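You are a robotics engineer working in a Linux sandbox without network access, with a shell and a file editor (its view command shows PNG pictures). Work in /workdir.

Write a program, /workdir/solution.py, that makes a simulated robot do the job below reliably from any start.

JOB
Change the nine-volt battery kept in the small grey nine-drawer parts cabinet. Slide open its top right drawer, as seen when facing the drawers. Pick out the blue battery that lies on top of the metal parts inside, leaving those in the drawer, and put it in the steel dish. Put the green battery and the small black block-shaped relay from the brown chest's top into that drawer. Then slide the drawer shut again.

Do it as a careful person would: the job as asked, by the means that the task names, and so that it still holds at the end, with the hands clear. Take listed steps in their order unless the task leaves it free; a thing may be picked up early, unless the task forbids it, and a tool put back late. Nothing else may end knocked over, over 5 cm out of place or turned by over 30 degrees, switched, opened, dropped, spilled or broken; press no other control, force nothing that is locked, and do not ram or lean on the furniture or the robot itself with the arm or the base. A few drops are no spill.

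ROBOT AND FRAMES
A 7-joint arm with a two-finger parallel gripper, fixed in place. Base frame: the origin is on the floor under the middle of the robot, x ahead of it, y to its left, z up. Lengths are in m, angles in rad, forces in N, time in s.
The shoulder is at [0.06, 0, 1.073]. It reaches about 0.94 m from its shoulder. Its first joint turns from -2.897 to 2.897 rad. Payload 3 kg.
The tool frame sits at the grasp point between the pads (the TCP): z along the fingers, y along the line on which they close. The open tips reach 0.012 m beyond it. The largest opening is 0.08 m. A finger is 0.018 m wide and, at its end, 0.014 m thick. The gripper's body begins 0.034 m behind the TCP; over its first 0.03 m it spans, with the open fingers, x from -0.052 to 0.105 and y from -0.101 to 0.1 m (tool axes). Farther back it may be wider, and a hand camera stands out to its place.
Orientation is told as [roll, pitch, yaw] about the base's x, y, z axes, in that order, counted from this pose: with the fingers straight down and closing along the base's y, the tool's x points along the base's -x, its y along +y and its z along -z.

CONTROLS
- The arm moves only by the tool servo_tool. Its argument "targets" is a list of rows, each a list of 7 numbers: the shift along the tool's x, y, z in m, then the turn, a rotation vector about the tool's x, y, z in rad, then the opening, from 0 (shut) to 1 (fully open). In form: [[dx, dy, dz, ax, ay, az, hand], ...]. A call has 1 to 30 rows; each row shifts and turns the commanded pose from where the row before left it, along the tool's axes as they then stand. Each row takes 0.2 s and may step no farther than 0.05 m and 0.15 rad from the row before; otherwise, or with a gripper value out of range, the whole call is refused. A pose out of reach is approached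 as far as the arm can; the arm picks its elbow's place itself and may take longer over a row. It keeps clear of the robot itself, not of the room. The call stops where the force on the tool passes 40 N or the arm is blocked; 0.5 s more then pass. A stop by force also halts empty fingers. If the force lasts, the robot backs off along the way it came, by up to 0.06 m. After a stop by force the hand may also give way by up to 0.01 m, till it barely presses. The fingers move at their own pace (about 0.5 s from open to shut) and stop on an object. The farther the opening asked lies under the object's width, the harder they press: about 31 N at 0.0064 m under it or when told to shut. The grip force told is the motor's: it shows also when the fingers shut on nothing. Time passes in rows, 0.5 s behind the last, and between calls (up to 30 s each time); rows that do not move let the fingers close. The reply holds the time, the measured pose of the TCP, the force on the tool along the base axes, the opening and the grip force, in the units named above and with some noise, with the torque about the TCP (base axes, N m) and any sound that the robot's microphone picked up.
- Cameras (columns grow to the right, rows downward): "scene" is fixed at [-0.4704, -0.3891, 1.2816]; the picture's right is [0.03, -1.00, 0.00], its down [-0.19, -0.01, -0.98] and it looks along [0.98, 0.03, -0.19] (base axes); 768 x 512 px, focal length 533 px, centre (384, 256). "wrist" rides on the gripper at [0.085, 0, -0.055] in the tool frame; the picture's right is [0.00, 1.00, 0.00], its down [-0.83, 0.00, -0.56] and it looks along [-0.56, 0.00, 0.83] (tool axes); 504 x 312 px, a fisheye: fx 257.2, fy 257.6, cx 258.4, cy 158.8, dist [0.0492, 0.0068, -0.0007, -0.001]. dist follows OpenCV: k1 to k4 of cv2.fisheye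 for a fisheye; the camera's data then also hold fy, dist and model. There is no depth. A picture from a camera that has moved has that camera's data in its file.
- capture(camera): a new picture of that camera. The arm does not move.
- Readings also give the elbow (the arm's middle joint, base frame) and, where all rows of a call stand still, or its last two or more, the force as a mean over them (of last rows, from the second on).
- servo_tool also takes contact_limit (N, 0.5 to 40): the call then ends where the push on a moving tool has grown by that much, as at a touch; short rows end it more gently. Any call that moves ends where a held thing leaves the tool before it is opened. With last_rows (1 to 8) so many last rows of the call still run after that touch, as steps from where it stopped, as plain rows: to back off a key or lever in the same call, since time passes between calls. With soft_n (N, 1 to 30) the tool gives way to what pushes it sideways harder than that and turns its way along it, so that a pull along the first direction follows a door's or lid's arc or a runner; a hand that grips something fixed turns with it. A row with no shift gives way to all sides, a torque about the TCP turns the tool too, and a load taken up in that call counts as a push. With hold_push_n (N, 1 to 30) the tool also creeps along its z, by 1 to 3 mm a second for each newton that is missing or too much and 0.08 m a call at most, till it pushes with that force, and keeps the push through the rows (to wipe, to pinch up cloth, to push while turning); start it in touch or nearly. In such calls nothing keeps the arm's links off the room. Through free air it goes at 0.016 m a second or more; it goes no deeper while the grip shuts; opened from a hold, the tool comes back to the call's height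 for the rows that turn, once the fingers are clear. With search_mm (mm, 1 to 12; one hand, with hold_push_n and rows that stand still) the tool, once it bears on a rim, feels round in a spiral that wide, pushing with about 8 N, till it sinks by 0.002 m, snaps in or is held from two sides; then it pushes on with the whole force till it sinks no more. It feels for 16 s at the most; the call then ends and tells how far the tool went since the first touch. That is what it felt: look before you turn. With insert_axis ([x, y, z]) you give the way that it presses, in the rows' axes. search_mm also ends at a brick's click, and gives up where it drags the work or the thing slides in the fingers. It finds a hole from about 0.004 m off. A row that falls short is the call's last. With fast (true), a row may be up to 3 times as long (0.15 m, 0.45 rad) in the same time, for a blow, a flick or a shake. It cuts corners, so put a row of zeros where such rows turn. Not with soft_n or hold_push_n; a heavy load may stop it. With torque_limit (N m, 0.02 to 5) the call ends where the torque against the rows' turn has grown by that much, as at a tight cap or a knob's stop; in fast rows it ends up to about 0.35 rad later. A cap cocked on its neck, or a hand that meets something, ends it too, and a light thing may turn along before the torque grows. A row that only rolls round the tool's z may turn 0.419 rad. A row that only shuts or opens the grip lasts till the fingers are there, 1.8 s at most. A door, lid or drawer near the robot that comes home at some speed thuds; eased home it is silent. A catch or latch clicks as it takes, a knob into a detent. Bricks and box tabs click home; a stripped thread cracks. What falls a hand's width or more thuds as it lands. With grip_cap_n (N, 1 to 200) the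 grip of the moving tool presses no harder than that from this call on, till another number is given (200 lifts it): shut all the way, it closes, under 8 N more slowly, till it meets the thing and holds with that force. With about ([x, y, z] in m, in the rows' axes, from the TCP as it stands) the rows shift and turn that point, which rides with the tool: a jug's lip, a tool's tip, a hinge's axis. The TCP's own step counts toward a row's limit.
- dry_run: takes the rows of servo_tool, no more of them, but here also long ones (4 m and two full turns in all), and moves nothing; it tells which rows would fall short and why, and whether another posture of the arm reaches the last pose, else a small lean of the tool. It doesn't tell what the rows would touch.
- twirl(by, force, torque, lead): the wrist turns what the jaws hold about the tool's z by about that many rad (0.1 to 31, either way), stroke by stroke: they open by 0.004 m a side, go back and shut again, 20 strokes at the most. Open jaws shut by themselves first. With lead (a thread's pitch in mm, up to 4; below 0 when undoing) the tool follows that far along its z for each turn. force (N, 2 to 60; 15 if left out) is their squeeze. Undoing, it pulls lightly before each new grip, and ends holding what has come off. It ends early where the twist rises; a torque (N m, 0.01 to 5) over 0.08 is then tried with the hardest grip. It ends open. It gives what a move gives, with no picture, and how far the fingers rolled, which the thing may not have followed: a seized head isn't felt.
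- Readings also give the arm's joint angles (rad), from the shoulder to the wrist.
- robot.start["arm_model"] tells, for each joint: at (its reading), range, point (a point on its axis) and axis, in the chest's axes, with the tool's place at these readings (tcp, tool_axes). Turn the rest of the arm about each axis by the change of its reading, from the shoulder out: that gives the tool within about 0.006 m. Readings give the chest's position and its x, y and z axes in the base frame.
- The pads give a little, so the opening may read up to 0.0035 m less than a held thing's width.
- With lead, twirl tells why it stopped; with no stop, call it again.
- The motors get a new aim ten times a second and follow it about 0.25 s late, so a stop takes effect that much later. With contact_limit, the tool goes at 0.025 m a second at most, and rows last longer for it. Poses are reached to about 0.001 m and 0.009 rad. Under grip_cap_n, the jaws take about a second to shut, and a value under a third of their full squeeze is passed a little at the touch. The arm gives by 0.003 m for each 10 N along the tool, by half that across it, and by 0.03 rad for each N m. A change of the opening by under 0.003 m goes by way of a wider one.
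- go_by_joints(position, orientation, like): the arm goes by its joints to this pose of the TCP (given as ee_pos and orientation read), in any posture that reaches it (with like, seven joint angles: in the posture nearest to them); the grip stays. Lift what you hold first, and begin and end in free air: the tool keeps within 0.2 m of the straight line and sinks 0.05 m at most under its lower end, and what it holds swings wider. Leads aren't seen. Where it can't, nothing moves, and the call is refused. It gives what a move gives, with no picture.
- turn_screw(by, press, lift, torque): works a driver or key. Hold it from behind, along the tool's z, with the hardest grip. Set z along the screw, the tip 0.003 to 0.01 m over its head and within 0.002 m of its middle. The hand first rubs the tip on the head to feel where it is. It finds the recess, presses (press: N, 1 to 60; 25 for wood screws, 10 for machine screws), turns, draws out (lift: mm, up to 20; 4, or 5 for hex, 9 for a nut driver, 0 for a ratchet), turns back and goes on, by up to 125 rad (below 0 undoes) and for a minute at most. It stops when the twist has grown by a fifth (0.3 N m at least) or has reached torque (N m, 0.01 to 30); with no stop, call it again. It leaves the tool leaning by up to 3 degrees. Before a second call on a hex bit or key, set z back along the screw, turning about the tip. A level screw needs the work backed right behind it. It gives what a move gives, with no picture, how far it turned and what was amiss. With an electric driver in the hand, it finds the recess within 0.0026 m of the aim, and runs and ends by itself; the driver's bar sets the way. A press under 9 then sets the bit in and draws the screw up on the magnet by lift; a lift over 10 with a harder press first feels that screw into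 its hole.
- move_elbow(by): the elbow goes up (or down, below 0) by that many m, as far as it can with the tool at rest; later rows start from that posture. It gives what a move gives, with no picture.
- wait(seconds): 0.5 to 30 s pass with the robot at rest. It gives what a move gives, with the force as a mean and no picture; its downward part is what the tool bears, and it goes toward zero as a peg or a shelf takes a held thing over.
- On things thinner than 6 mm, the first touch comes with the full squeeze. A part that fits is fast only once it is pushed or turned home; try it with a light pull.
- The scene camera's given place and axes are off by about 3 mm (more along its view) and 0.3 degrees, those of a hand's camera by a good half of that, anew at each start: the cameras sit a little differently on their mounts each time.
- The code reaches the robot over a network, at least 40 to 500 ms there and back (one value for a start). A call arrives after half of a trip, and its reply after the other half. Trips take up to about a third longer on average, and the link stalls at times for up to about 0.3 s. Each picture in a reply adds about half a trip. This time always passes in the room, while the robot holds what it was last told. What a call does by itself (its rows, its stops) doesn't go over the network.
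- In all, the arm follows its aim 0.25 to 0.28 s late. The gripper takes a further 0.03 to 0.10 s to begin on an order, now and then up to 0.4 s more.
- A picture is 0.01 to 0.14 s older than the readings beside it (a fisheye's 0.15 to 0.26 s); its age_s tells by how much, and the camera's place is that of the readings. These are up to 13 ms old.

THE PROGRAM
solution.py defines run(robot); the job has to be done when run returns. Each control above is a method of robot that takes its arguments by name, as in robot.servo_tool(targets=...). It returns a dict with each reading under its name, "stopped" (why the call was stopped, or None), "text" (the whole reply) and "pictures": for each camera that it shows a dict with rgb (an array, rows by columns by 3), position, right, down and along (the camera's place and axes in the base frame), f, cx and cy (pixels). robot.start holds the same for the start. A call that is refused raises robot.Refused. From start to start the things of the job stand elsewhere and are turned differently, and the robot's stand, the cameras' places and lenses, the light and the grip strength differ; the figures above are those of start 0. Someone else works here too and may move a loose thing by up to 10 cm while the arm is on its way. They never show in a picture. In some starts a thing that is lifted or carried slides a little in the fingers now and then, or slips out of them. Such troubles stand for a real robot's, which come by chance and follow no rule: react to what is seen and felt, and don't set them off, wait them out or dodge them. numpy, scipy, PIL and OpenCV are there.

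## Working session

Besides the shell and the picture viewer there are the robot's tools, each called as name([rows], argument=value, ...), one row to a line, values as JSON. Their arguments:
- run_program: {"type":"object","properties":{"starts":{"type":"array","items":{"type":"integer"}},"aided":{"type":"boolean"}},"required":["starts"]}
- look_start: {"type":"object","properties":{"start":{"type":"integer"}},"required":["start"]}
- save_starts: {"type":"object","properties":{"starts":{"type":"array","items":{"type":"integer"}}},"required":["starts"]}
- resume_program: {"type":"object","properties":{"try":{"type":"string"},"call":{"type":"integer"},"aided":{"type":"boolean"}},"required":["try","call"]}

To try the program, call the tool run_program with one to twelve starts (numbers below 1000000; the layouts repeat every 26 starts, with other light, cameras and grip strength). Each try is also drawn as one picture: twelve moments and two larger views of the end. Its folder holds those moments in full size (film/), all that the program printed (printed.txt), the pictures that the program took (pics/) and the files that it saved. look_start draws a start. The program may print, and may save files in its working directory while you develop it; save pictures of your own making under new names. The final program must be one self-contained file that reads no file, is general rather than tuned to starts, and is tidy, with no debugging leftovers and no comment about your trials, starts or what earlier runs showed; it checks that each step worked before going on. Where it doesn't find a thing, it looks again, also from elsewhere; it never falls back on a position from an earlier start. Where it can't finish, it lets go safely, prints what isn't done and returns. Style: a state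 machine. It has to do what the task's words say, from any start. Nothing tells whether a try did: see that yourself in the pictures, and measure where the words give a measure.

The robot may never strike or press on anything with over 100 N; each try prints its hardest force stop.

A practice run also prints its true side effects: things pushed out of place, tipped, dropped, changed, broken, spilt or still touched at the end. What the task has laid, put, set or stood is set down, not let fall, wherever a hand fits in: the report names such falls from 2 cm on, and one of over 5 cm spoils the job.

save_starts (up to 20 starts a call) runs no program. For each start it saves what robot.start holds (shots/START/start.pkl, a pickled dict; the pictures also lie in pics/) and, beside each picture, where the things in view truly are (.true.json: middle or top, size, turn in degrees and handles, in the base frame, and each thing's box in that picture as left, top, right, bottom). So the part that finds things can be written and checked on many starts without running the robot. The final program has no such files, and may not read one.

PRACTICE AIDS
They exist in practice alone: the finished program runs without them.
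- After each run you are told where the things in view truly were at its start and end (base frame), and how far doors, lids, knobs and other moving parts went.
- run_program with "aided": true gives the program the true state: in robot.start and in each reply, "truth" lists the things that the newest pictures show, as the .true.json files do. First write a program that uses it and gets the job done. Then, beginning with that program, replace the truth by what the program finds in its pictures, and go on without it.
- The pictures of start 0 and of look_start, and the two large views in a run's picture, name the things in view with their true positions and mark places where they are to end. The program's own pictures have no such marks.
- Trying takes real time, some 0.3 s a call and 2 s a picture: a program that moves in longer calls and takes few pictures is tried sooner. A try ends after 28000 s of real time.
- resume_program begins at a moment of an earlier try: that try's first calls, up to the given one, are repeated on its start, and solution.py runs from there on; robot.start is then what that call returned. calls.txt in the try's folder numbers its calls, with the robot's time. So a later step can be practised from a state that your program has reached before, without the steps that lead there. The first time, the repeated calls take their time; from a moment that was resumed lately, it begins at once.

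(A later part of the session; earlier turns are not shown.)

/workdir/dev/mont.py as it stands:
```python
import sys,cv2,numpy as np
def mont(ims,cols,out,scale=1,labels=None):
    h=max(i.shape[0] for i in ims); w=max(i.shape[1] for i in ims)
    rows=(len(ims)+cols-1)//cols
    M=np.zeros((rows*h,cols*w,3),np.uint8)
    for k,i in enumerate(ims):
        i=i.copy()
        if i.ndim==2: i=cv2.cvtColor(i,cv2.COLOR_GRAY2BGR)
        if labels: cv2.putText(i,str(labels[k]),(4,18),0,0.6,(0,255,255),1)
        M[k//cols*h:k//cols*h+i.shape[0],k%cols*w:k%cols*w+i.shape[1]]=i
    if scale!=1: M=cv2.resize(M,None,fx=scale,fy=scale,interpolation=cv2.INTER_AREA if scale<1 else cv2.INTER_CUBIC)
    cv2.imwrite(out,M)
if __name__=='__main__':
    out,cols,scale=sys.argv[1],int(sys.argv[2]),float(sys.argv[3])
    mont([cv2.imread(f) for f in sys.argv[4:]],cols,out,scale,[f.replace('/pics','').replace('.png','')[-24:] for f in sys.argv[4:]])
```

View /workdir/dev/m1.png

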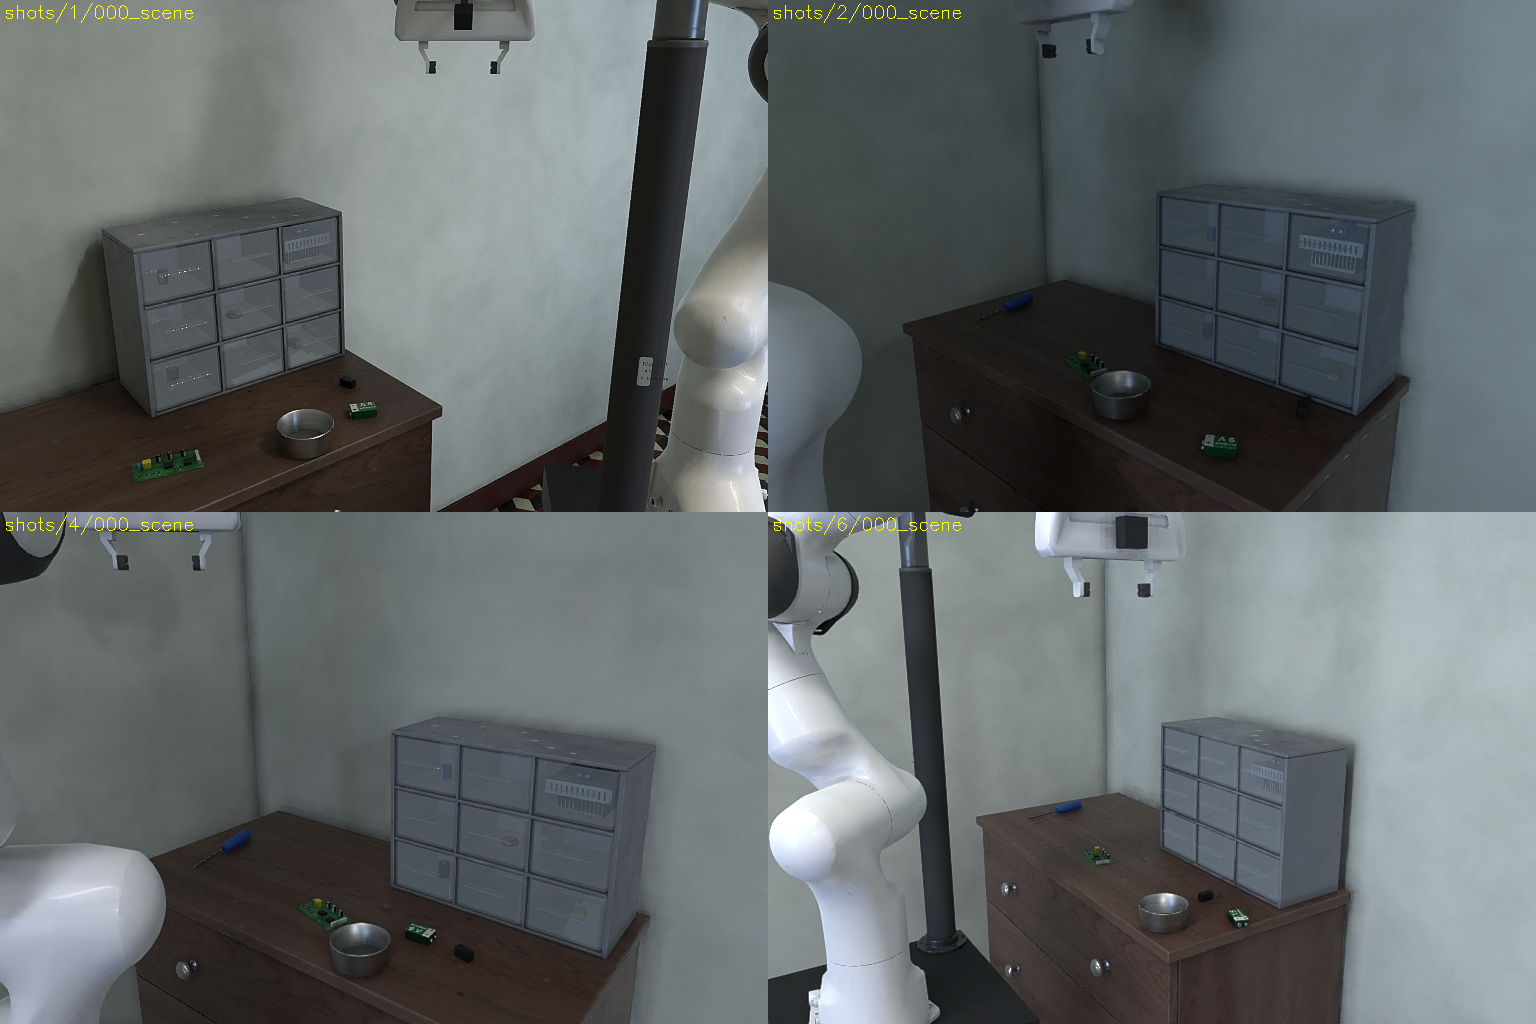

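View /workdir/dev/m2.png

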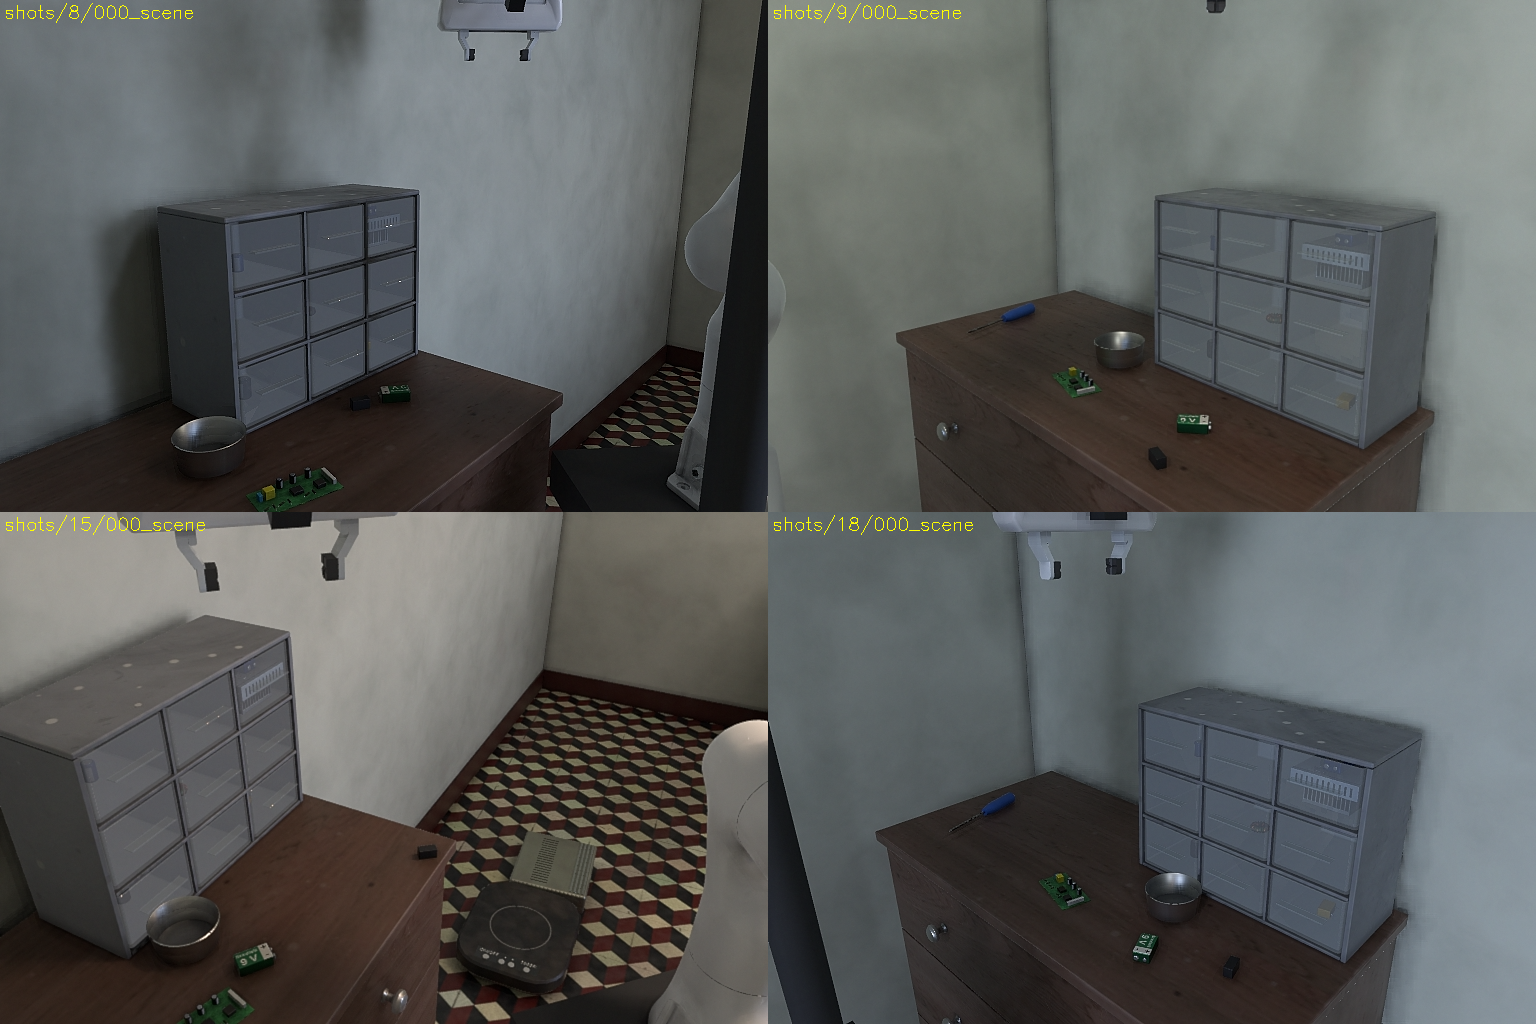

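View /workdir/dev/m3.png

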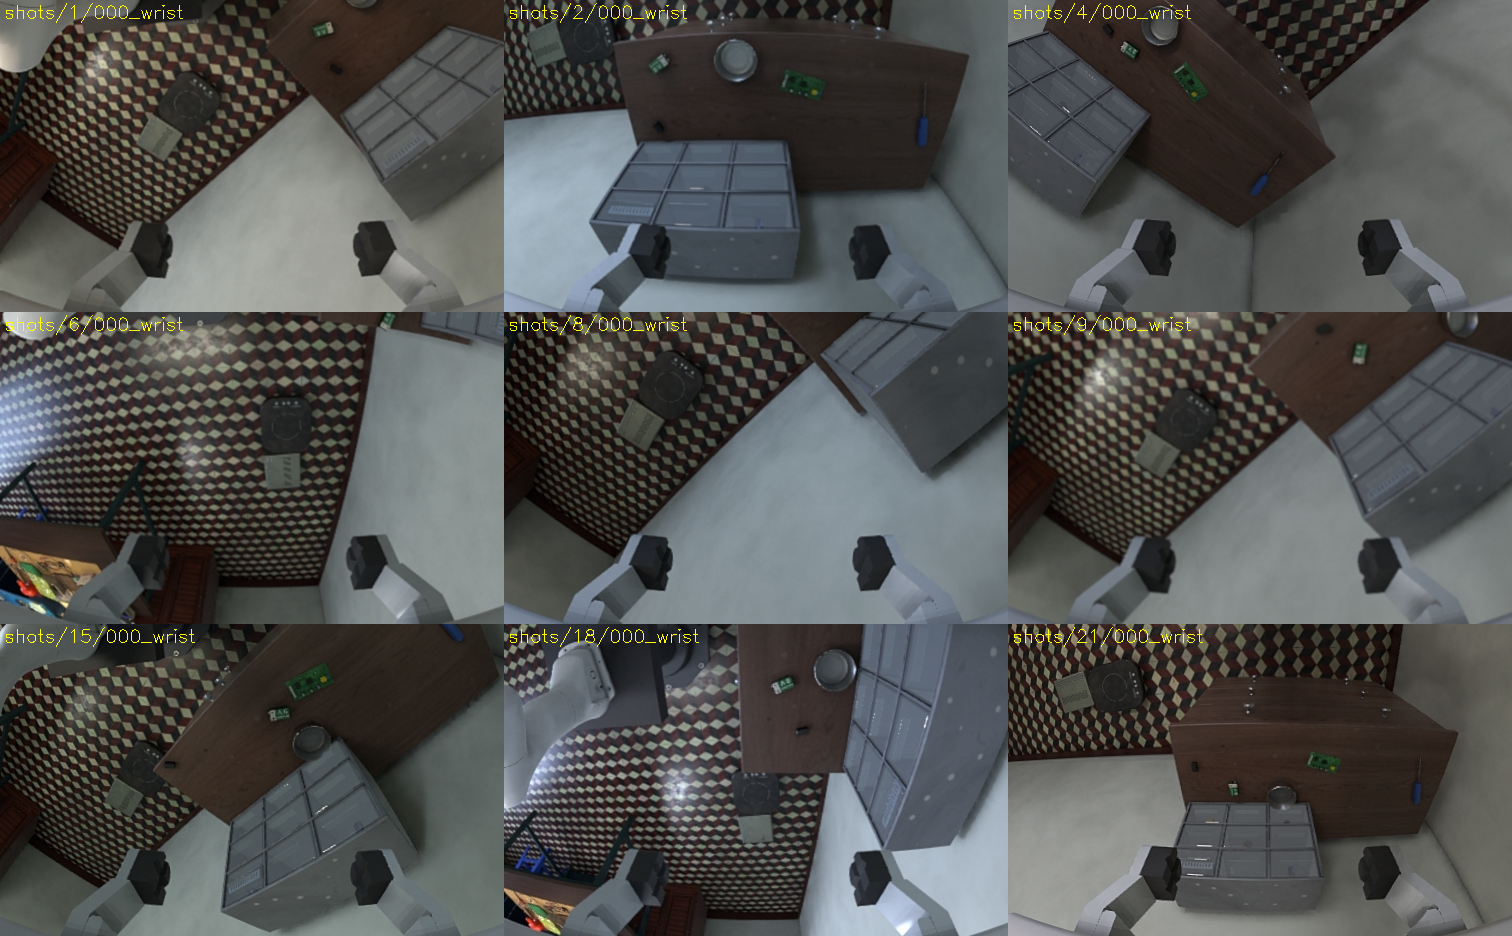

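```bash
cd /workdir; python3 -c "
import cv2,numpy as np,sys
sys.path.insert(0,'dev')
from mont import mont
ims=[]
for s,(x,y) in {18:(470,210),15:(150,110),9:(480,200),19:(450,190)}.items():
    i=cv2.imread(f'shots/{s}/pics/000_scene.png')[y:y+130,x:x+170].astype(float)
    i=np.clip((i-np.percentile(i,1))/(np.percentile(i,99.5)-np.percentile(i,1))*255,0,255).astype(np.uint8)
    ims.append(cv2.resize(i,None,fx=4,fy=4,interpolation=cv2.INTER_CUBIC))
mont(ims,2,'dev/m1.png')
"
```

```text
(no output)
```

View /workdir/dev/m1.png

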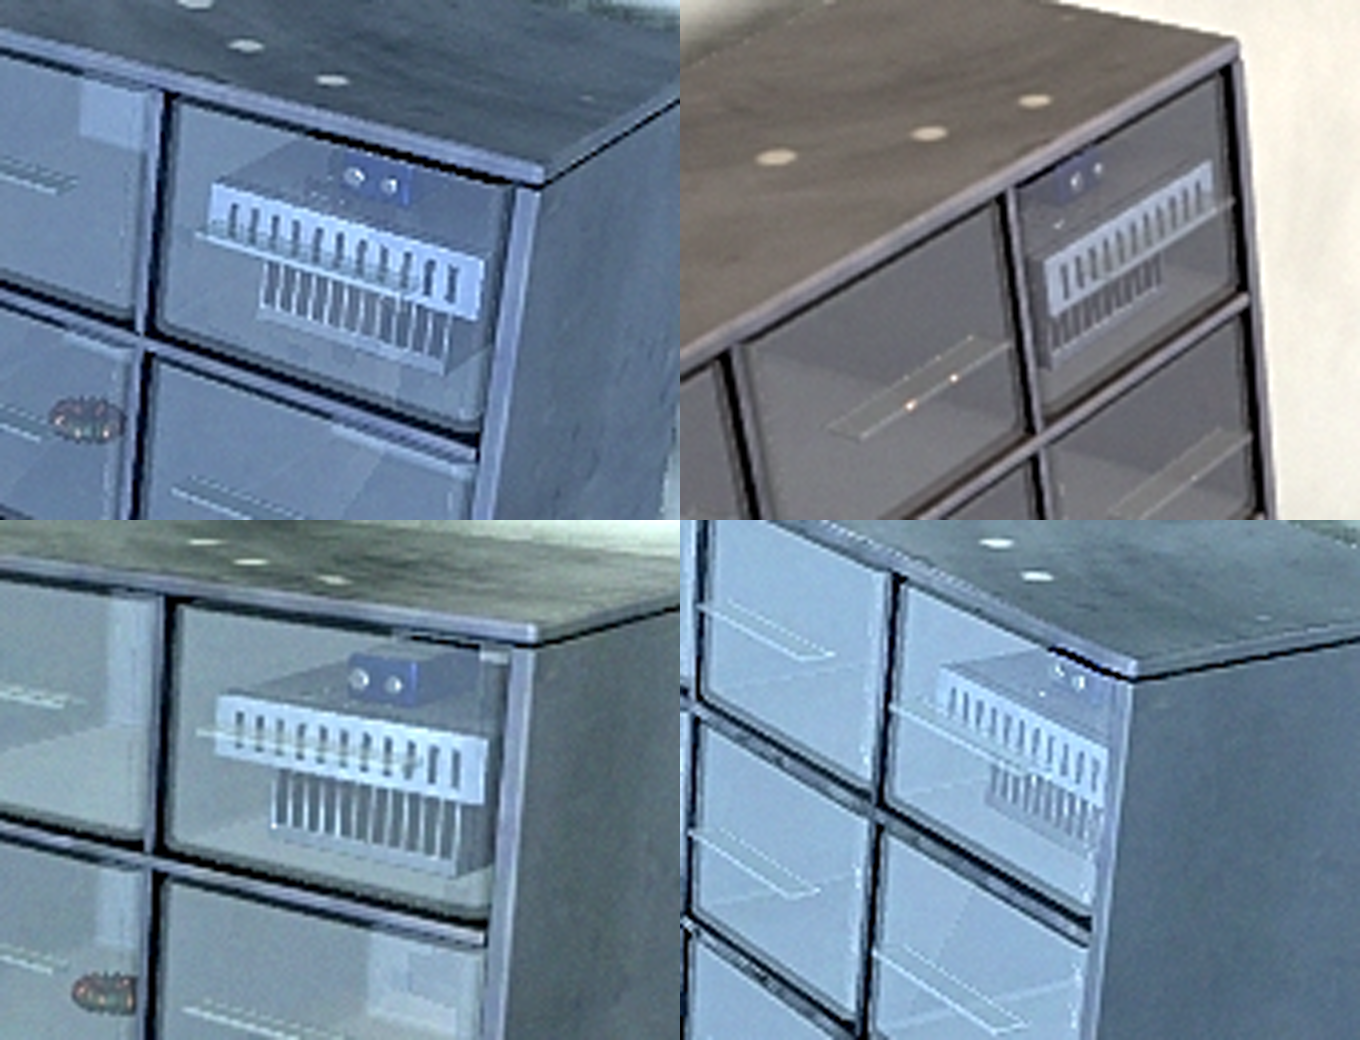

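```bash
cd /workdir; cat > dev/kin.py <<'E'
import numpy as np, pickle, json
from scipy.spatial.transform import Rotation as Rot
def rotm(v): return Rot.from_rotvec(v).as_matrix()
def rotv(R): return Rot.from_matrix(R).as_rotvec()
R0=np.diag([-1.,1,-1])
class Arm:
    def __init__(s,start):
        m=start['arm_model']; c=np.array(start['chest position'])
        s.q0=np.array(m['at']); s.lo,s.hi=np.array(m['range']).T
        s.pt=np.array(m['point'])+c; a=np.array(m['axis']); s.ax=a/np.linalg.norm(a,axis=1)[:,None]
        s.tcp=np.array(m['tcp'])+c; s.R=Rot.from_matrix(np.array(m['tool_axes']).T).as_matrix()
        s.K=[np.cross(np.eye(3),x) for x in s.ax]; s.K2=[k@k for k in s.K]
    def fk(s,q):
        R=np.eye(3);t=np.zeros(3);P=np.zeros((7,3));A=np.zeros((7,3))
        for i in range(7):
            P[i]=R@s.pt[i]+t;A[i]=R@s.ax[i]
            d=q[i]-s.q0[i]
            R=R@(np.eye(3)+np.sin(d)*s.K[i]+(1-np.cos(d))*s.K2[i]); t=P[i]-R@s.pt[i]
        return R@s.tcp+t,R@s.R,P,A
    def ik(s,p,R,q,n=60,centre=0.3):
        q=np.array(q,float);mid=(s.lo+s.hi)/2;half=(s.hi-s.lo)/2
        for k in range(n):
            x,Rx,P,A=s.fk(q)
            e=np.r_[p-x,0.3*rotv(R@Rx.T)]
            J=np.r_[np.cross(A,x-P).T,0.3*A.T]
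            Ji=J.T@np.linalg.inv(J@J.T+1e-4*np.eye(6))
            g=-centre*((q-mid)/half)**7*(k<n-8)
            dq=Ji@e+g-Ji@J@g
            dq*=min(1,0.4/max(1e-9,np.abs(dq).max()))
            q=np.clip(q+dq,s.lo,s.hi)
        return q,np.linalg.norm(e)
def load(s):
    d=pickle.load(open(f'/workdir/shots/{s}/start.pkl','rb'));T={}
    for c in('wrist','scene'):
        for t in json.load(open(f'/workdir/shots/{s}/pics/000_{c}.true.json'))['things']: T[t['name']]=t
    return d,T
def frame(z,y):
    z=np.array(z,float);z/=np.linalg.norm(z);y=np.array(y,float);y-=z*(y@z);y/=np.linalg.norm(y)
    return np.c_[np.cross(y,z),y,z]
E
cat > dev/t1.py <<'E'
from kin import *
np.set_printoptions(precision=2,suppress=True,linewidth=200)
rng=np.random.default_rng(0)
for s in range(26):
    d,T=load(s);t=T['top right parts cabinet drawer'];h=np.array(t['handles'][0]);n=np.array(t['axis']);n/=np.linalg.norm(n)
    r=np.cross([0,0,1],n)
    f=lambda p:np.array([(np.array(p)-h)@r,(np.array(p)-h)@n+0.008])
    ya=np.degrees(np.arctan2(n[1],n[0]))
    print(s,'shoulder',f([0.06,0,1]),*[f"{k[:5]} {f(T[k]['centre'])} {(T[k]['yaw']-ya+90)%180-90:.0f}" for k in('steel dish','green nine-volt battery','black relay')],'cam',f(d['pictures']['scene']['position']),'ee',f(d['ee_pos']))
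for s in (8,0,23):
    d,T=load(s);A=Arm(d);t=T['top right parts cabinet drawer'];h=np.array(t['handles'][0]);n=np.array(t['axis']);n/=np.linalg.norm(n)
    print(s,np.array(d['joint angles']))
    for sg in(1,-1):
        R=frame(-n,[0,0,sg]);seen=[]
        for k in range(30):
            q,e=A.ik(h,R,rng.uniform(A.lo,A.hi))
            if e<1e-3 and all(np.abs(q-o).max()>0.8 for o in seen):
                seen.append(q);print('  ',sg,q,'margin %.2f'%np.minimum(q-A.lo,A.hi-q).min(),'elbow',A.fk(q)[2][3])
E
cd dev; python3 t1.py
```

```text
0 shoulder [-0.24  0.67] steel [-0.41  0.04] 78 green [-0.02  0.1 ] -26 black [-0.21  0.26] 89 cam [0.41 0.77] ee [0.04 0.37]
1 shoulder [0.24 0.67] steel [-0.17  0.23] -88 green [-0.04  0.21] 66 black [-0.    0.11] 20 cam [-0.67  1.08] ee [0.09 0.3 ]
2 shoulder [-0.15  0.7 ] steel [-0.21  0.22] 40 green [-0.03  0.21] -59 black [0.   0.05] 31 cam [0.35 0.78] ee [-0.26  0.25]
3 shoulder [-0.24  0.67] steel [-0.17  0.07] -14 green [-0.14  0.24] 67 black [0.06 0.1 ] 53 cam [0.36 0.81] ee [-0.1   0.27]
4 shoulder [-0.24  0.67] steel [-0.22  0.23] 67 green [-0.18  0.12] -86 black [-0.1   0.12] 77 cam [0.29 0.85] ee [-0.42  0.36]
5 shoulder [0.19 0.72] steel [-0.11  0.17] -20 green [-0.08  0.06] 75 black [-0.01  0.23] -66 cam [-0.76  0.96] ee [-0.   0.3]
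6 shoulder [-0.04  0.71] steel [0.   0.22] -62 green [0.07 0.1 ] 70 black [-0.04  0.09] 2 cam [0.96 0.89] ee [0.16 0.41]
7 shoulder [-0.34  0.67] steel [-0.06  0.09] -78 green [-0.26  0.13] -77 black [0.   0.23] -90 cam [0.32 0.78] ee [-0.35  0.21]
8 shoulder [0.09 0.52] steel [-0.39  0.02] 62 green [-0.1   0.08] 49 black [-0.15  0.06] 61 cam [-0.77  0.64] ee [0.16 0.09]
9 shoulder [-0.16  0.67] steel [-0.38  0.04] 63 green [-0.12  0.12] -50 black [-0.09  0.22] 69 cam [0.42 0.71] ee [0.03 0.26]
10 shoulder [0.14 0.67] steel [-0.23  0.07] 4 green [-0.11  0.18] -47 black [0.08 0.21] 48 cam [-0.45  0.86] ee [0.21 0.35]
11 shoulder [0.14 0.67] steel [-0.18  0.12] 3 green [-0.07  0.08] 82 black [0.02 0.1 ] -23 cam [-0.59  0.64] ee [0.24 0.25]
12 shoulder [-0.01  0.72] steel [-0.39  0.02] -20 green [-0.06  0.16] -36 black [-0.09  0.04] 9 cam [0.61 0.74] ee [0.25 0.37]
13 shoulder [-0.01  0.72] steel [-0.09  0.07] -88 green [-0.28  0.25] 56 black [0.07 0.19] 86 cam [0.55 0.65] ee [-0.29  0.41]
14 shoulder [0.05 0.7 ] steel [-0.18  0.19] 53 green [-0.01  0.25] -9 black [-0.04  0.19] -13 cam [0.72 0.84] ee [-0.08  0.31]
15 shoulder [-0.06  0.67] steel [-0.27  0.05] 4 green [-0.26  0.15] 56 black [0.03 0.25] 39 cam [-0.72  0.56] ee [-0.3   0.25]
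16 shoulder [-0.14  0.71] steel [-0.17  0.2 ] 6 green [0.07 0.19] -19 black [-0.    0.11] -39 cam [0.5  0.66] ee [-0.09  0.24]
17 shoulder [0.19 0.52] steel [-0.11  0.23] 68 green [-0.02  0.07] -46 black [0.05 0.21] 79 cam [-0.67  0.52] ee [-0.04  0.23]
18 shoulder [-0.14  0.71] steel [-0.19  0.06] -1 green [-0.15  0.17] 25 black [-0.04  0.12] 14 cam [0.34 0.68] ee [-0.19  0.22]
19 shoulder [0.09 0.76] steel [-0.23  0.09] -81 green [-0.12  0.09] -70 black [0.07 0.23] 85 cam [0.71 0.57] ee [0.32 0.29]
20 shoulder [-0.11  0.72] steel [-0.2   0.08] -28 green [-0.07  0.15] 47 black [-0.23  0.16] -86 cam [0.68 1.01] ee [0.1  0.34]
21 shoulder [-0.1   0.75] steel [-0.23  0.05] 71 green [-0.09  0.06] 4 black [0.03 0.14] -1 cam [0.46 0.75] ee [-0.19  0.44]
22 shoulder [-0.01  0.72] steel [-0.19  0.11] 24 green [-0.08  0.23] -60 black [-0.02  0.1 ] 60 cam [-0.72  0.58] ee [-0.1   0.31]
23 shoulder [-0.1   0.75] steel [-0.39  0.04] 64 green [-0.26  0.04] -67 black [-0.13  0.14] 48 cam [0.73 1.01] ee [0.11 0.42]
24 shoulder [-0.2   0.65] steel [-0.17  0.2 ] -31 green [-0.02  0.19] 21 black [0.04 0.08] 18 cam [0.29 0.82] ee [-0.27  0.33]
25 shoulder [-0.01  0.76] steel [-0.07  0.08] 51 green [-0.24  0.25] 62 black [-0.18  0.07] 75 cam [-0.67  0.68] ee [0.24 0.43]
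8 [ 0.53 -0.33  0.07  1.76  0.02  1.71  0.61]
   1 [ 1.71 -0.26 -0.69  2.72 -2.86  1.01 -1.9 ] margin 0.01 elbow [ 0.11 -0.01  1.39]
   1 [ 0.01 -0.38  1.07  2.68 -2.81  0.87 -1.45] margin 0.05 elbow [-0.02  0.07  1.38]
   1 [ 2.85  0.91 -1.69  2.64 -2.86  0.7  -0.87] margin 0.00 elbow [-0.15  0.15  1.27]
   -1 [-2.61  0.22 -2.62  2.7  -2.82  0.93  1.49] margin 0.04 elbow [0.04 0.04 1.4 ]
   -1 [ 1.72 -0.26 -0.7   2.72 -2.86  1.01  1.24] margin 0.01 elbow [ 0.12 -0.01  1.39]
0 [-1.43 -0.35 -0.08  1.64 -0.03  1.85 -1.51]
   1 [-1.94  0.41  0.77  2.04  2.52  0.75 -1.4 ] margin 0.34 elbow [ 0.05 -0.19  1.34]
   1 [-1.02  0.3  -0.2   2.08  2.58  0.91 -1.14] margin 0.28 elbow [ 0.13 -0.15  1.35]
   1 [ 0.82 -0.77 -1.9   1.98  2.5   0.53 -1.76] margin 0.36 elbow [-0.05 -0.23  1.28]
   -1 [-1.73  0.35  0.54  2.06  2.54  0.8   1.83] margin 0.25 elbow [ 0.07 -0.18  1.35]
   -1 [ 0.77 -0.92 -1.81  1.95  2.53  0.44  1.21] margin 0.33 elbow [-0.07 -0.24  1.25]
23 [-0.43 -0.48 -0.09  1.92 -0.04  1.7  -0.52]
```

```bash
cd /workdir; cat > dev/base.py <<'E'
import numpy as np, pickle, os
from scipy.spatial.transform import Rotation as Rot
np.set_printoptions(precision=4,suppress=True,linewidth=200)
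def rotm(v): return Rot.from_rotvec(v).as_matrix()
def rotv(R): return Rot.from_matrix(R).as_rotvec()
R0=np.diag([-1.,1,-1])
def frame(z,y):
    z=np.array(z,float);z/=np.linalg.norm(z);y=np.array(y,float);y-=z*(y@z);y/=np.linalg.norm(y)
    return np.c_[np.cross(y,z),y,z]
class B:
    def __init__(s,robot):
        s.r=robot;s.hand=1.;s.note(robot.start)
    def note(s,o,tag=''):
        s.o=o;s.p=np.array(o['ee_pos']);s.R=Rot.from_euler('xyz',o['orientation']).as_matrix()@R0;s.q=np.array(o['joint angles'])
        print(tag,'t',o['clock'],o['ee_pos'],o['orientation'],'F',o['wrist_force'],'T',o['torque'],'gap',o['finger_gap'],o['gripper_force'],'q',o['joint angles'],o['stopped'],o.get('sound',''))
        return o
    def rows(s,way,step=0.04,turn=0.14):
        rows=[];p,R=s.p,s.R
        for p1,R1 in way:
            w=rotv(R.T@R1);n=int(max(1,np.ceil(np.linalg.norm(p1-p)/step),np.ceil(np.linalg.norm(w)/turn)))
            for k in range(n): rows.append([*((R@rotm(w*k/n)).T@(p1-p)/n),*(w/n),s.hand])
            p,R=p1,R1
        return [[float(x) for x in r] for r in rows]
    def go(s,p,R=None,step=0.04,tag='go',**kw):
        R=s.R if R is None else R
        rows=s.rows([(np.array(p),R)],step)
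        for i in range(0,len(rows),30):
            o=s.note(s.r.servo_tool(targets=rows[i:i+30],**kw),tag)
            if o['stopped']:break
        print('    err',s.p-p,rotv(s.R@R.T))
        return o
    def grip(s,h,**kw):
        s.hand=h;return s.note(s.r.servo_tool(targets=[[0,0,0,0,0,0,h]],**kw),'grip')
    def joints(s,p,R,like=None):
        kw={} if like is None else {'like':[float(x) for x in like]}
        return s.note(s.r.go_by_joints(position=[float(x) for x in p],orientation=[float(x) for x in Rot.from_matrix(R@R0).as_euler('xyz')],**kw),'joints')
    def cap(s,c):
        return s.r.capture(camera=c)
def truth(o): return {t['name']:t for t in o['truth']}
E
cat dev/base.py > solution.py; cat >> solution.py <<'E'
def run(robot):
    print(os.getcwd(), os.path.exists('/workdir/dev'))
    b=B(robot);T=truth(robot.start)
    t=T['top right parts cabinet drawer'];h=np.array(t['handles'][0]);n=np.array(t['axis']);n/=np.linalg.norm(n);Z=np.array([0,0,1.]);r=np.cross(Z,n)
    c=robot.start['pictures']['scene']
    a=np.array(c['along']);a[2]=0;a/=np.linalg.norm(a)
    p=np.array(c['position'])+a*0.62;p[2]=1.10
    Rd=frame(-Z,-r)
    o=b.go(p,frame(-Z,a))
    print(o['text'],o.keys(),o['pictures'].keys())
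    o=b.cap('scene');print(o['text'],o.keys())
    b.go(p,frame(-Z,np.cross(Z,a)));b.cap('scene')
    b.go(h+n*0.22+Z*0.10-r*0.1,Rd);b.cap('wrist');b.cap('scene')
    b.go(h+n*0.07+Z*0.04,Rd);b.cap('wrist')
    b.go(h+n*0.05+Z*0.02,rotm(r*0.5)@Rd);b.cap('wrist');b.cap('scene')
    b.go(h+n*0.2+Z*0.1,Rd)
    for sg in (1,-1):
        R=frame(-n,Z*sg)
        w=rotv(b.R.T@R)
        print(robot.dry_run(targets=[[*map(float,b.R.T@(h+n*0.1-b.p)),*map(float,w),1]]))
    try:
        o=b.joints(h+n*0.12,frame(-n,Z));print(o['text']);b.cap('wrist');b.cap('scene')
        b.go(h+n*0.03);b.cap('wrist');b.cap('scene')
    except robot.Refused as e: print('refused',e)
E
```

```text
(no output)
```

run_program(starts=[2], aided=true)

```text
start 2: the program ran to its end; ended at 23 s after 21 calls; force stops 0; side effects: none; picture: runs/003_start2/film.png
truly, at the start (base frame, m): top right parts cabinet drawer middle [0.835, -0.15, 1.032], slid to 0.0 (shut 0.0, open 0.125); blue nine-volt battery middle [0.816, -0.15, 1.067], turned 180.0 degrees; steel dish middle [0.544, 0.059, 0.82], turned -140.0 degrees; green nine-volt battery middle [0.547, -0.121, 0.808], turned 121.0 degrees; top right parts cabinet drawer inside top [0.836, -0.15, 1.006], turned -90.0 degrees; black relay middle [0.712, -0.154, 0.808], turned -149.0 degrees; top left parts cabinet drawer middle [0.835, 0.109, 1.032], slid to 0.0 (shut 0.0, open 0.125); blue electrolytic capacitor middle [0.837, 0.109, 1.019], turned -150.0 degrees
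truly, at the end (base frame, m): top right parts cabinet drawer middle [0.835, -0.15, 1.032], slid to 0.0 (shut 0.0, open 0.125); blue nine-volt battery middle [0.816, -0.15, 1.067], turned 180.0 degrees; steel dish middle [0.544, 0.059, 0.82], turned -140.0 degrees; green nine-volt battery middle [0.547, -0.121, 0.808], turned 121.0 degrees; top right parts cabinet drawer inside top [0.836, -0.15, 1.006], turned -90.0 degrees; black relay middle [0.712, -0.154, 0.808], turned -149.0 degrees; aluminium power unit middle [0.835, -0.15, 1.047], turned -90.0 degrees; finned heat sink middle [0.835, -0.15, 1.021], turned 180.0 degrees; middle right parts cabinet drawer middle [0.835, -0.15, 0.935], slid to 0.0 (shut 0.0, open 0.125); top middle parts cabinet drawer middle [0.835, -0.02, 1.032], slid to 0.0 (shut 0.0, open 0.125); middle middle parts cabinet drawer middle [0.835, -0.02, 0.935], slid to 0.0 (shut 0.0, open 0.125); green ring choke middle [0.836, -0.02, 0.915], turned -160.0 degrees; bottom right parts cabinet drawer middle [0.835, -0.15, 0.838], slid to 0.0 (shut 0.0, open 0.125); yellow film capacitor middle [0.836, -0.15, 0.819], turned -170.0 degrees; bottom middle parts cabinet drawer middle [0.835, -0.02, 0.838], slid to 0.0 (shut 0.0, open 0.125); top left parts cabinet drawer middle [0.835, 0.109, 1.032], slid to 0.0 (shut 0.0, open 0.125)
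truly, parts that move: top right parts cabinet drawer slides from 0 (shut) to 125 (open) mm: 0 at the start, 0 to 0 on the way, 0 at the end; top left parts cabinet drawer slides from 0 (shut) to 125 (open) mm: 0 at the start, 0 to 0 on the way, 0 at the end; top middle parts cabinet drawer slides from 0 (shut) to 125 (open) mm: 0 at the start, 0 to 0 on the way, 0 at the end; middle right parts cabinet drawer slides from 0 (shut) to 125 (open) mm: 0 at the start, 0 to 0 on the way, 0 at the end; middle middle parts cabinet drawer slides from 0 (shut) to 125 (open) mm: 0 at the start, 0 to 0 on the way, 0 at the end; middle left parts cabinet drawer slides from 0 (shut) to 125 (open) mm: 0 at the start, 0 to 0 on the way, 0 at the end; bottom middle parts cabinet drawer slides from 0 (shut) to 125 (open) mm: 0 at the start, 0 to 0 on the way, 0 at the end; bottom right parts cabinet drawer slides from 0 (shut) to 125 (open) mm: 0 at the start, 0 to 0 on the way, 0 at the end
0.835, -0.15, 1.047], 'size': [0.1, 0.12, 0.022], 'yaw': -90.0, 'tilt': 0, 'foot_top_z': [1.036, 1.058]}, {'name': 'finned heat sink', 'centre': [0.835, -0.15, 1.021], 'size': [0.09, 0.07, 0.03], 'yaw': 180.0, 'tilt': 0, 'foot_top_z': [1.006, 1.036]}, {'name': 'top middle parts cabinet drawer', 'centre': [0.835, -0.02, 1.032], 'handles': [[0.752, -0.02, 1.051]], 'moves': 'slides', 'axis': [-1.0, 0.0, 0.0], 'now': 0.0, 'shut_open': [0.0, 0.125]}, {'name': 'middle right parts cabinet drawer', 'centre': [0.835, -0.15, 0.935], 'handles': [[0.752, -0.15, 0.954]], 'moves': 'slides', 'axis': [-1.0, 0.0, 0.0], 'now': 0.0, 'shut_open': [0.0, 0.125]}, {'name': 'middle middle parts cabinet drawer', 'centre': [0.835, -0.02, 0.935], 'handles': [[0.752, -0.02, 0.954]], 'moves': 'slides', 'axis': [-1.0, 0.0, 0.0],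 'now': 0.0, 'shut_open': [0.0, 0.125]}, {'name': 'green ring choke', 'centre': [0.836, -0.02, 0.915], 'size': [0.03, 0.028, 0.012], 'yaw': -160.0, 'tilt': 0, 'foot_top_z': [0.909, 0.921]}, {'name': 'top left parts cabinet drawer', 'centre': [0.835, 0.109, 1.032], 'handles': [[0.752, 0.109, 1.051]], 'moves': 'slides', 'axis': [-1.0, 0.0, 0.0], 'now': 0.0, 'shut_open': [0.0, 0.125]}, {'name': 'blue electrolytic capacitor', 'centre': [0.837, 0.109, 1.019], 'size': [0.018, 0.018, 0.025], 'yaw': -150.0, 'tilt': 0, 'foot_top_z': [1.006, 1.031]}, {'name': 'bottom right parts cabinet drawer', 'centre': [0.835, -0.15, 0.838], 'handles': [[0.752, -0.15, 0.856]], 'moves': 'slides', 'axis': [-1.0, 0.0, 0.0], 'now': 0.0, 'shut_open': [0.0, 0.125]}, {'name': 'yellow film capacitor', 'centre': [0.836, -0.15, 0.819], 'size': [0.03, 0.02, 0.014], 'yaw': -170.0, 'tilt': 0, 'foot_top_z': [0.812, 0.826]}], 'pictures': {}}
joints t 19.9 [0.6323, -0.1498, 1.0505] [1.569, 0.0, -1.572] F [0.3, 0.1, 0.8] T [0.01, -0.01, 0.02] gap 0.08 0.0 q [-0.059, 0.01, -0.276, 2.468, 2.726, 0.949, -1.318] None 
clock: 19.9
ee_pos: [0.6323, -0.1498, 1.0505]
orientation: [1.569, 0.0, -1.572]
wrist_force: [0.3, 0.1, 0.8]
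torque: [0.01, -0.01, 0.02]
finger_gap: 0.08
gripper_force: 0.0
joint angles: [-0.059, 0.01, -0.276, 2.468, 2.726, 0.949, -1.318]
elbow: [0.1392, -0.0269, 1.3879]
chest position: [-0.0, -0.0, 1.073]
chest axes: [[1.0, 0.0, 0.0], [0.0, 1.0, 0.0], [0.0, 0.0, 1.0]]
go t 21.9 [0.7218, -0.1492, 1.0527] [1.569, 0.0, -1.571] F [0.3, 0.3, 0.4] T [0.01, -0.05, 0.0] gap 0.08 0.0 q [-0.035, 0.229, -0.243, 2.173, 2.782, 0.871, -1.278] None 
    err [-0.0002  0.0008  0.0017] [ 0.    -0.     0.001]
```

```bash
cd /workdir; R=runs/003_start2; ls $R $R/pics $R/film; cut -c1-420 $R/printed.txt | head -60; head -c 1500 $R/calls.txt; python3 dev/mont.py dev/m1.png 2 1 $(ls $R/pics/*scene.png | tail -6); python3 dev/mont.py dev/m2.png 2 1.5 $(ls $R/pics/*wrist.png | tail -5)
```

```text
runs/003_start2:
calls.txt
film
film.png
pics
printed.txt
solution.py

runs/003_start2/film:
00_0s.png
01_2s.png
02_2s.png
03_6s.png
04_9s.png
05_13s.png
06_13s.png
07_20s.png
08_20s.png
09_22s.png
10_22s.png
11_23s.png

runs/003_start2/pics:
000_scene.json
000_scene.png
000_wrist.json
000_wrist.png
002_scene.json
002_scene.png
004_scene.json
004_scene.png
006_wrist.json
006_wrist.png
007_scene.json
007_scene.png
009_wrist.json
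009_wrist.png
011_wrist.json
011_wrist.png
012_scene.json
012_scene.png
018_wrist.json
018_wrist.png
019_scene.json
019_scene.png
021_wrist.json
021_wrist.png
022_scene.json
022_scene.png
/workdir/runs/003_start2 True
 t 0.0 [0.5107, 0.1133, 1.3231] [0.0, 0.0, 0.0] F [0.2, 0.5, 0.1] T [0.0, 0.01, 0.0] gap 0.08 0.1 q [0.197, -0.237, 0.04, 1.679, 0.01, 1.698, 0.239] None 
go t 2.2 [0.4448, -0.088, 1.0997] [0.002, 0.0, -0.85] F [-1.3, -0.1, -0.1] T [0.0, 0.0, 0.0] gap 0.08 0.2 q [-0.099, -0.497, -0.113, 2.491, -0.058, 1.145, 0.674] None 
    err [ 0.     -0.0012 -0.0003] [ 0.0013 -0.0015  0.0006]
clock: 2.2
ee_pos: [0.4448, -0.088, 1.0997]
orientation: [0.002, 0.0, -0.85]
wrist_force: [-1.3, -0.1, -0.1]
torque: [0.0, 0.0, 0.0]
finger_gap: 0.08
gripper_force: 0.2
joint angles: [-0.099, -0.497, -0.113, 2.491, -0.058, 1.145, 0.674]
elbow: [-0.0179, -0.0004, 1.3904]
joints allow a turn about the tool's z of: [2.443, -5.236]
chest position: [-0.0001, -0.0, 1.073]
chest axes: [[1.0, 0.0, 0.0], [0.0, 1.0, 0.0], [0.0, 0.0, 1.0]] dict_keys(['stopped', 'text', 'clock', 'ee_pos', 'orientation', 'wrist_force', 'torque', 'finger_gap', 'gripper_force', 'joint angles', 'elbow', "joints allow a turn about the tool's z of", 'chest position', 'chest axes', 'truth', 'pictures']) dict_keys([])
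taken dict_keys(['stopped', 'text', 'taken', 'truth', 'pictures'])
go t 5.8 [0.4448, -0.0856, 1.1] [0.004, 0.003, 0.723] F [-0.4, -0.7, 0.7] T [0.02, 0.02, -0.02] gap 0.08 0.1 q [0.187, -0.529, -0.361, 2.484, -0.195, 1.169, -0.771] None 
    err [0.     0.0012 0.    ] [0.001  0.0049 0.0028]
go t 8.1 [0.532, -0.0499, 1.1511] [-0.003, -0.002, -0.005] F [-0.4, 0.3, 0.1] T [-0.03, -0.03, 0.0] gap 0.08 0.1 q [0.134, -0.276, -0.215, 2.157, -0.066, 1.251, -0.045] None 
    err [0.     0.0001 0.0001] [-0.003 -0.002 -0.005]
go t 10.5 [0.6809, -0.1503, 1.091] [-0.002, 0.0, -0.002] F [-1.0, -0.4, 1.0] T [-0.02, 0.01, 0.01] gap 0.08 0.1 q [0.035, 0.278, -0.307, 1.665, 0.087, 1.213, -0.291] None 
    err [-0.0011 -0.0003  0.    ] [-0.002  0.    -0.002]
go t 12.3 [0.7031, -0.1496, 1.0717] [0.003, -0.503, 0.0] F [-0.2, 0.3, 1.3] T [0.01, -0.02, -0.01] gap 0.08 0.0 q [0.01, 0.152, -0.25, 2.049, 0.333, 0.476, -0.489] None 
    err [0.0011 0.0004 0.0007] [ 0.0026 -0.003   0.0014]
go t 14.8 [0.5523, -0.1502, 1.1505] [-0.004, 0.0, 0.002] F [0.4, 0.1, 0.1] T [0.02, -0.01, -0.01] gap 0.08 0.0 q [0.003, -0.152, -0.281, 2.032, -0.049, 1.257, -0.262] None 
    err [ 0.0003 -0.0002 -0.0005] [-0.004 -0.     0.002]
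{'stopped': None, 'text': 'every row is in reach', 'every row is in reach': '', 'truth': [{'name': 'top right parts cabinet drawer', 'centre': [0.835, -0.15, 1.032], 'handles': [[0.752, -0.15, 1.051]], 'moves': 'slides', 'axis': [-1.0, 0.0, 0.0], 'now': 0.0, 'shut_open': [0.0, 0.125]}, {'name': 'blue nine-volt battery', 'centre': [0.816, -0.15, 1.067], 'size': [0.048, 0.026, 0.017], 'yaw': 180.0, 'tilt': 0, 'foot_top
{'stopped': None, 'text': 'would fall short: row 1 (row 1: joint 2, 5 at its end (1 is at the shoulder); short by 0.016 m and 0.227 rad; another posture of the arm reaches the last pose)', 'would fall short': 'row 1 (row 1: joint 2, 5 at its end (1 is at the shoulder); short by 0.016 m and 0.227 rad; another posture of the arm reaches the last pose)', 'truth': [{'name': 'top right parts cabinet drawer', 'centre': [0.
joints t 19.9 [0.6323, -0.1498, 1.0505] [1.569, 0.0, -1.572] F [0.3, 0.1, 0.8] T [0.01, -0.01, 0.02] gap 0.08 0.0 q [-0.059, 0.01, -0.276, 2.468, 2.726, 0.949, -1.318] None 
clock: 19.9
ee_pos: [0.6323, -0.1498, 1.0505]
orientation: [1.569, 0.0, -1.572]
wrist_force: [0.3, 0.1, 0.8]
torque: [0.01, -0.01, 0.02]
finger_gap: 0.08
gripper_force: 0.0
joint angles: [-0.059, 0.01, -0.276, 2.468, 2.726, 0.949, -1.318]
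elbow: [0.1392, -0.0269, 1.3879]
chest position: [-0.0, -0.0, 1.073]
chest axes: [[1.0, 0.0, 0.0], [0.0, 1.0, 0.0], [0.0, 0.0, 1.0]]
go t 21.9 [0.7218, -0.1492, 1.0527] [1.569, 0.0, -1.571] F [0.3, 0.3, 0.4] T [0.01, -0.05, 0.0] gap 0.08 0.0 q [-0.035, 0.229, -0.243, 2.173, 2.782, 0.871, -1.278] None 
    err [-0.0002  0.0008  0.0017] [ 0.    -0.     0.001]
1 2.2 s servo_tool
2 2.5 s capture
3 5.8 s servo_tool
4 6.0 s capture
5 8.1 s servo_tool
6 8.3 s capture
7 8.6 s capture
8 10.5 s servo_tool
9 10.7 s capture
10 12.3 s servo_tool
11 12.6 s capture
12 12.9 s capture
13 14.8 s servo_tool
14 15.0 s dry_run
15 15.2 s dry_run
16 19.9 s go_by_joints
17 20.1 s capture
18 20.4 s capture
19 21.9 s servo_tool
20 22.1 s capture
21 22.5 s capture
```

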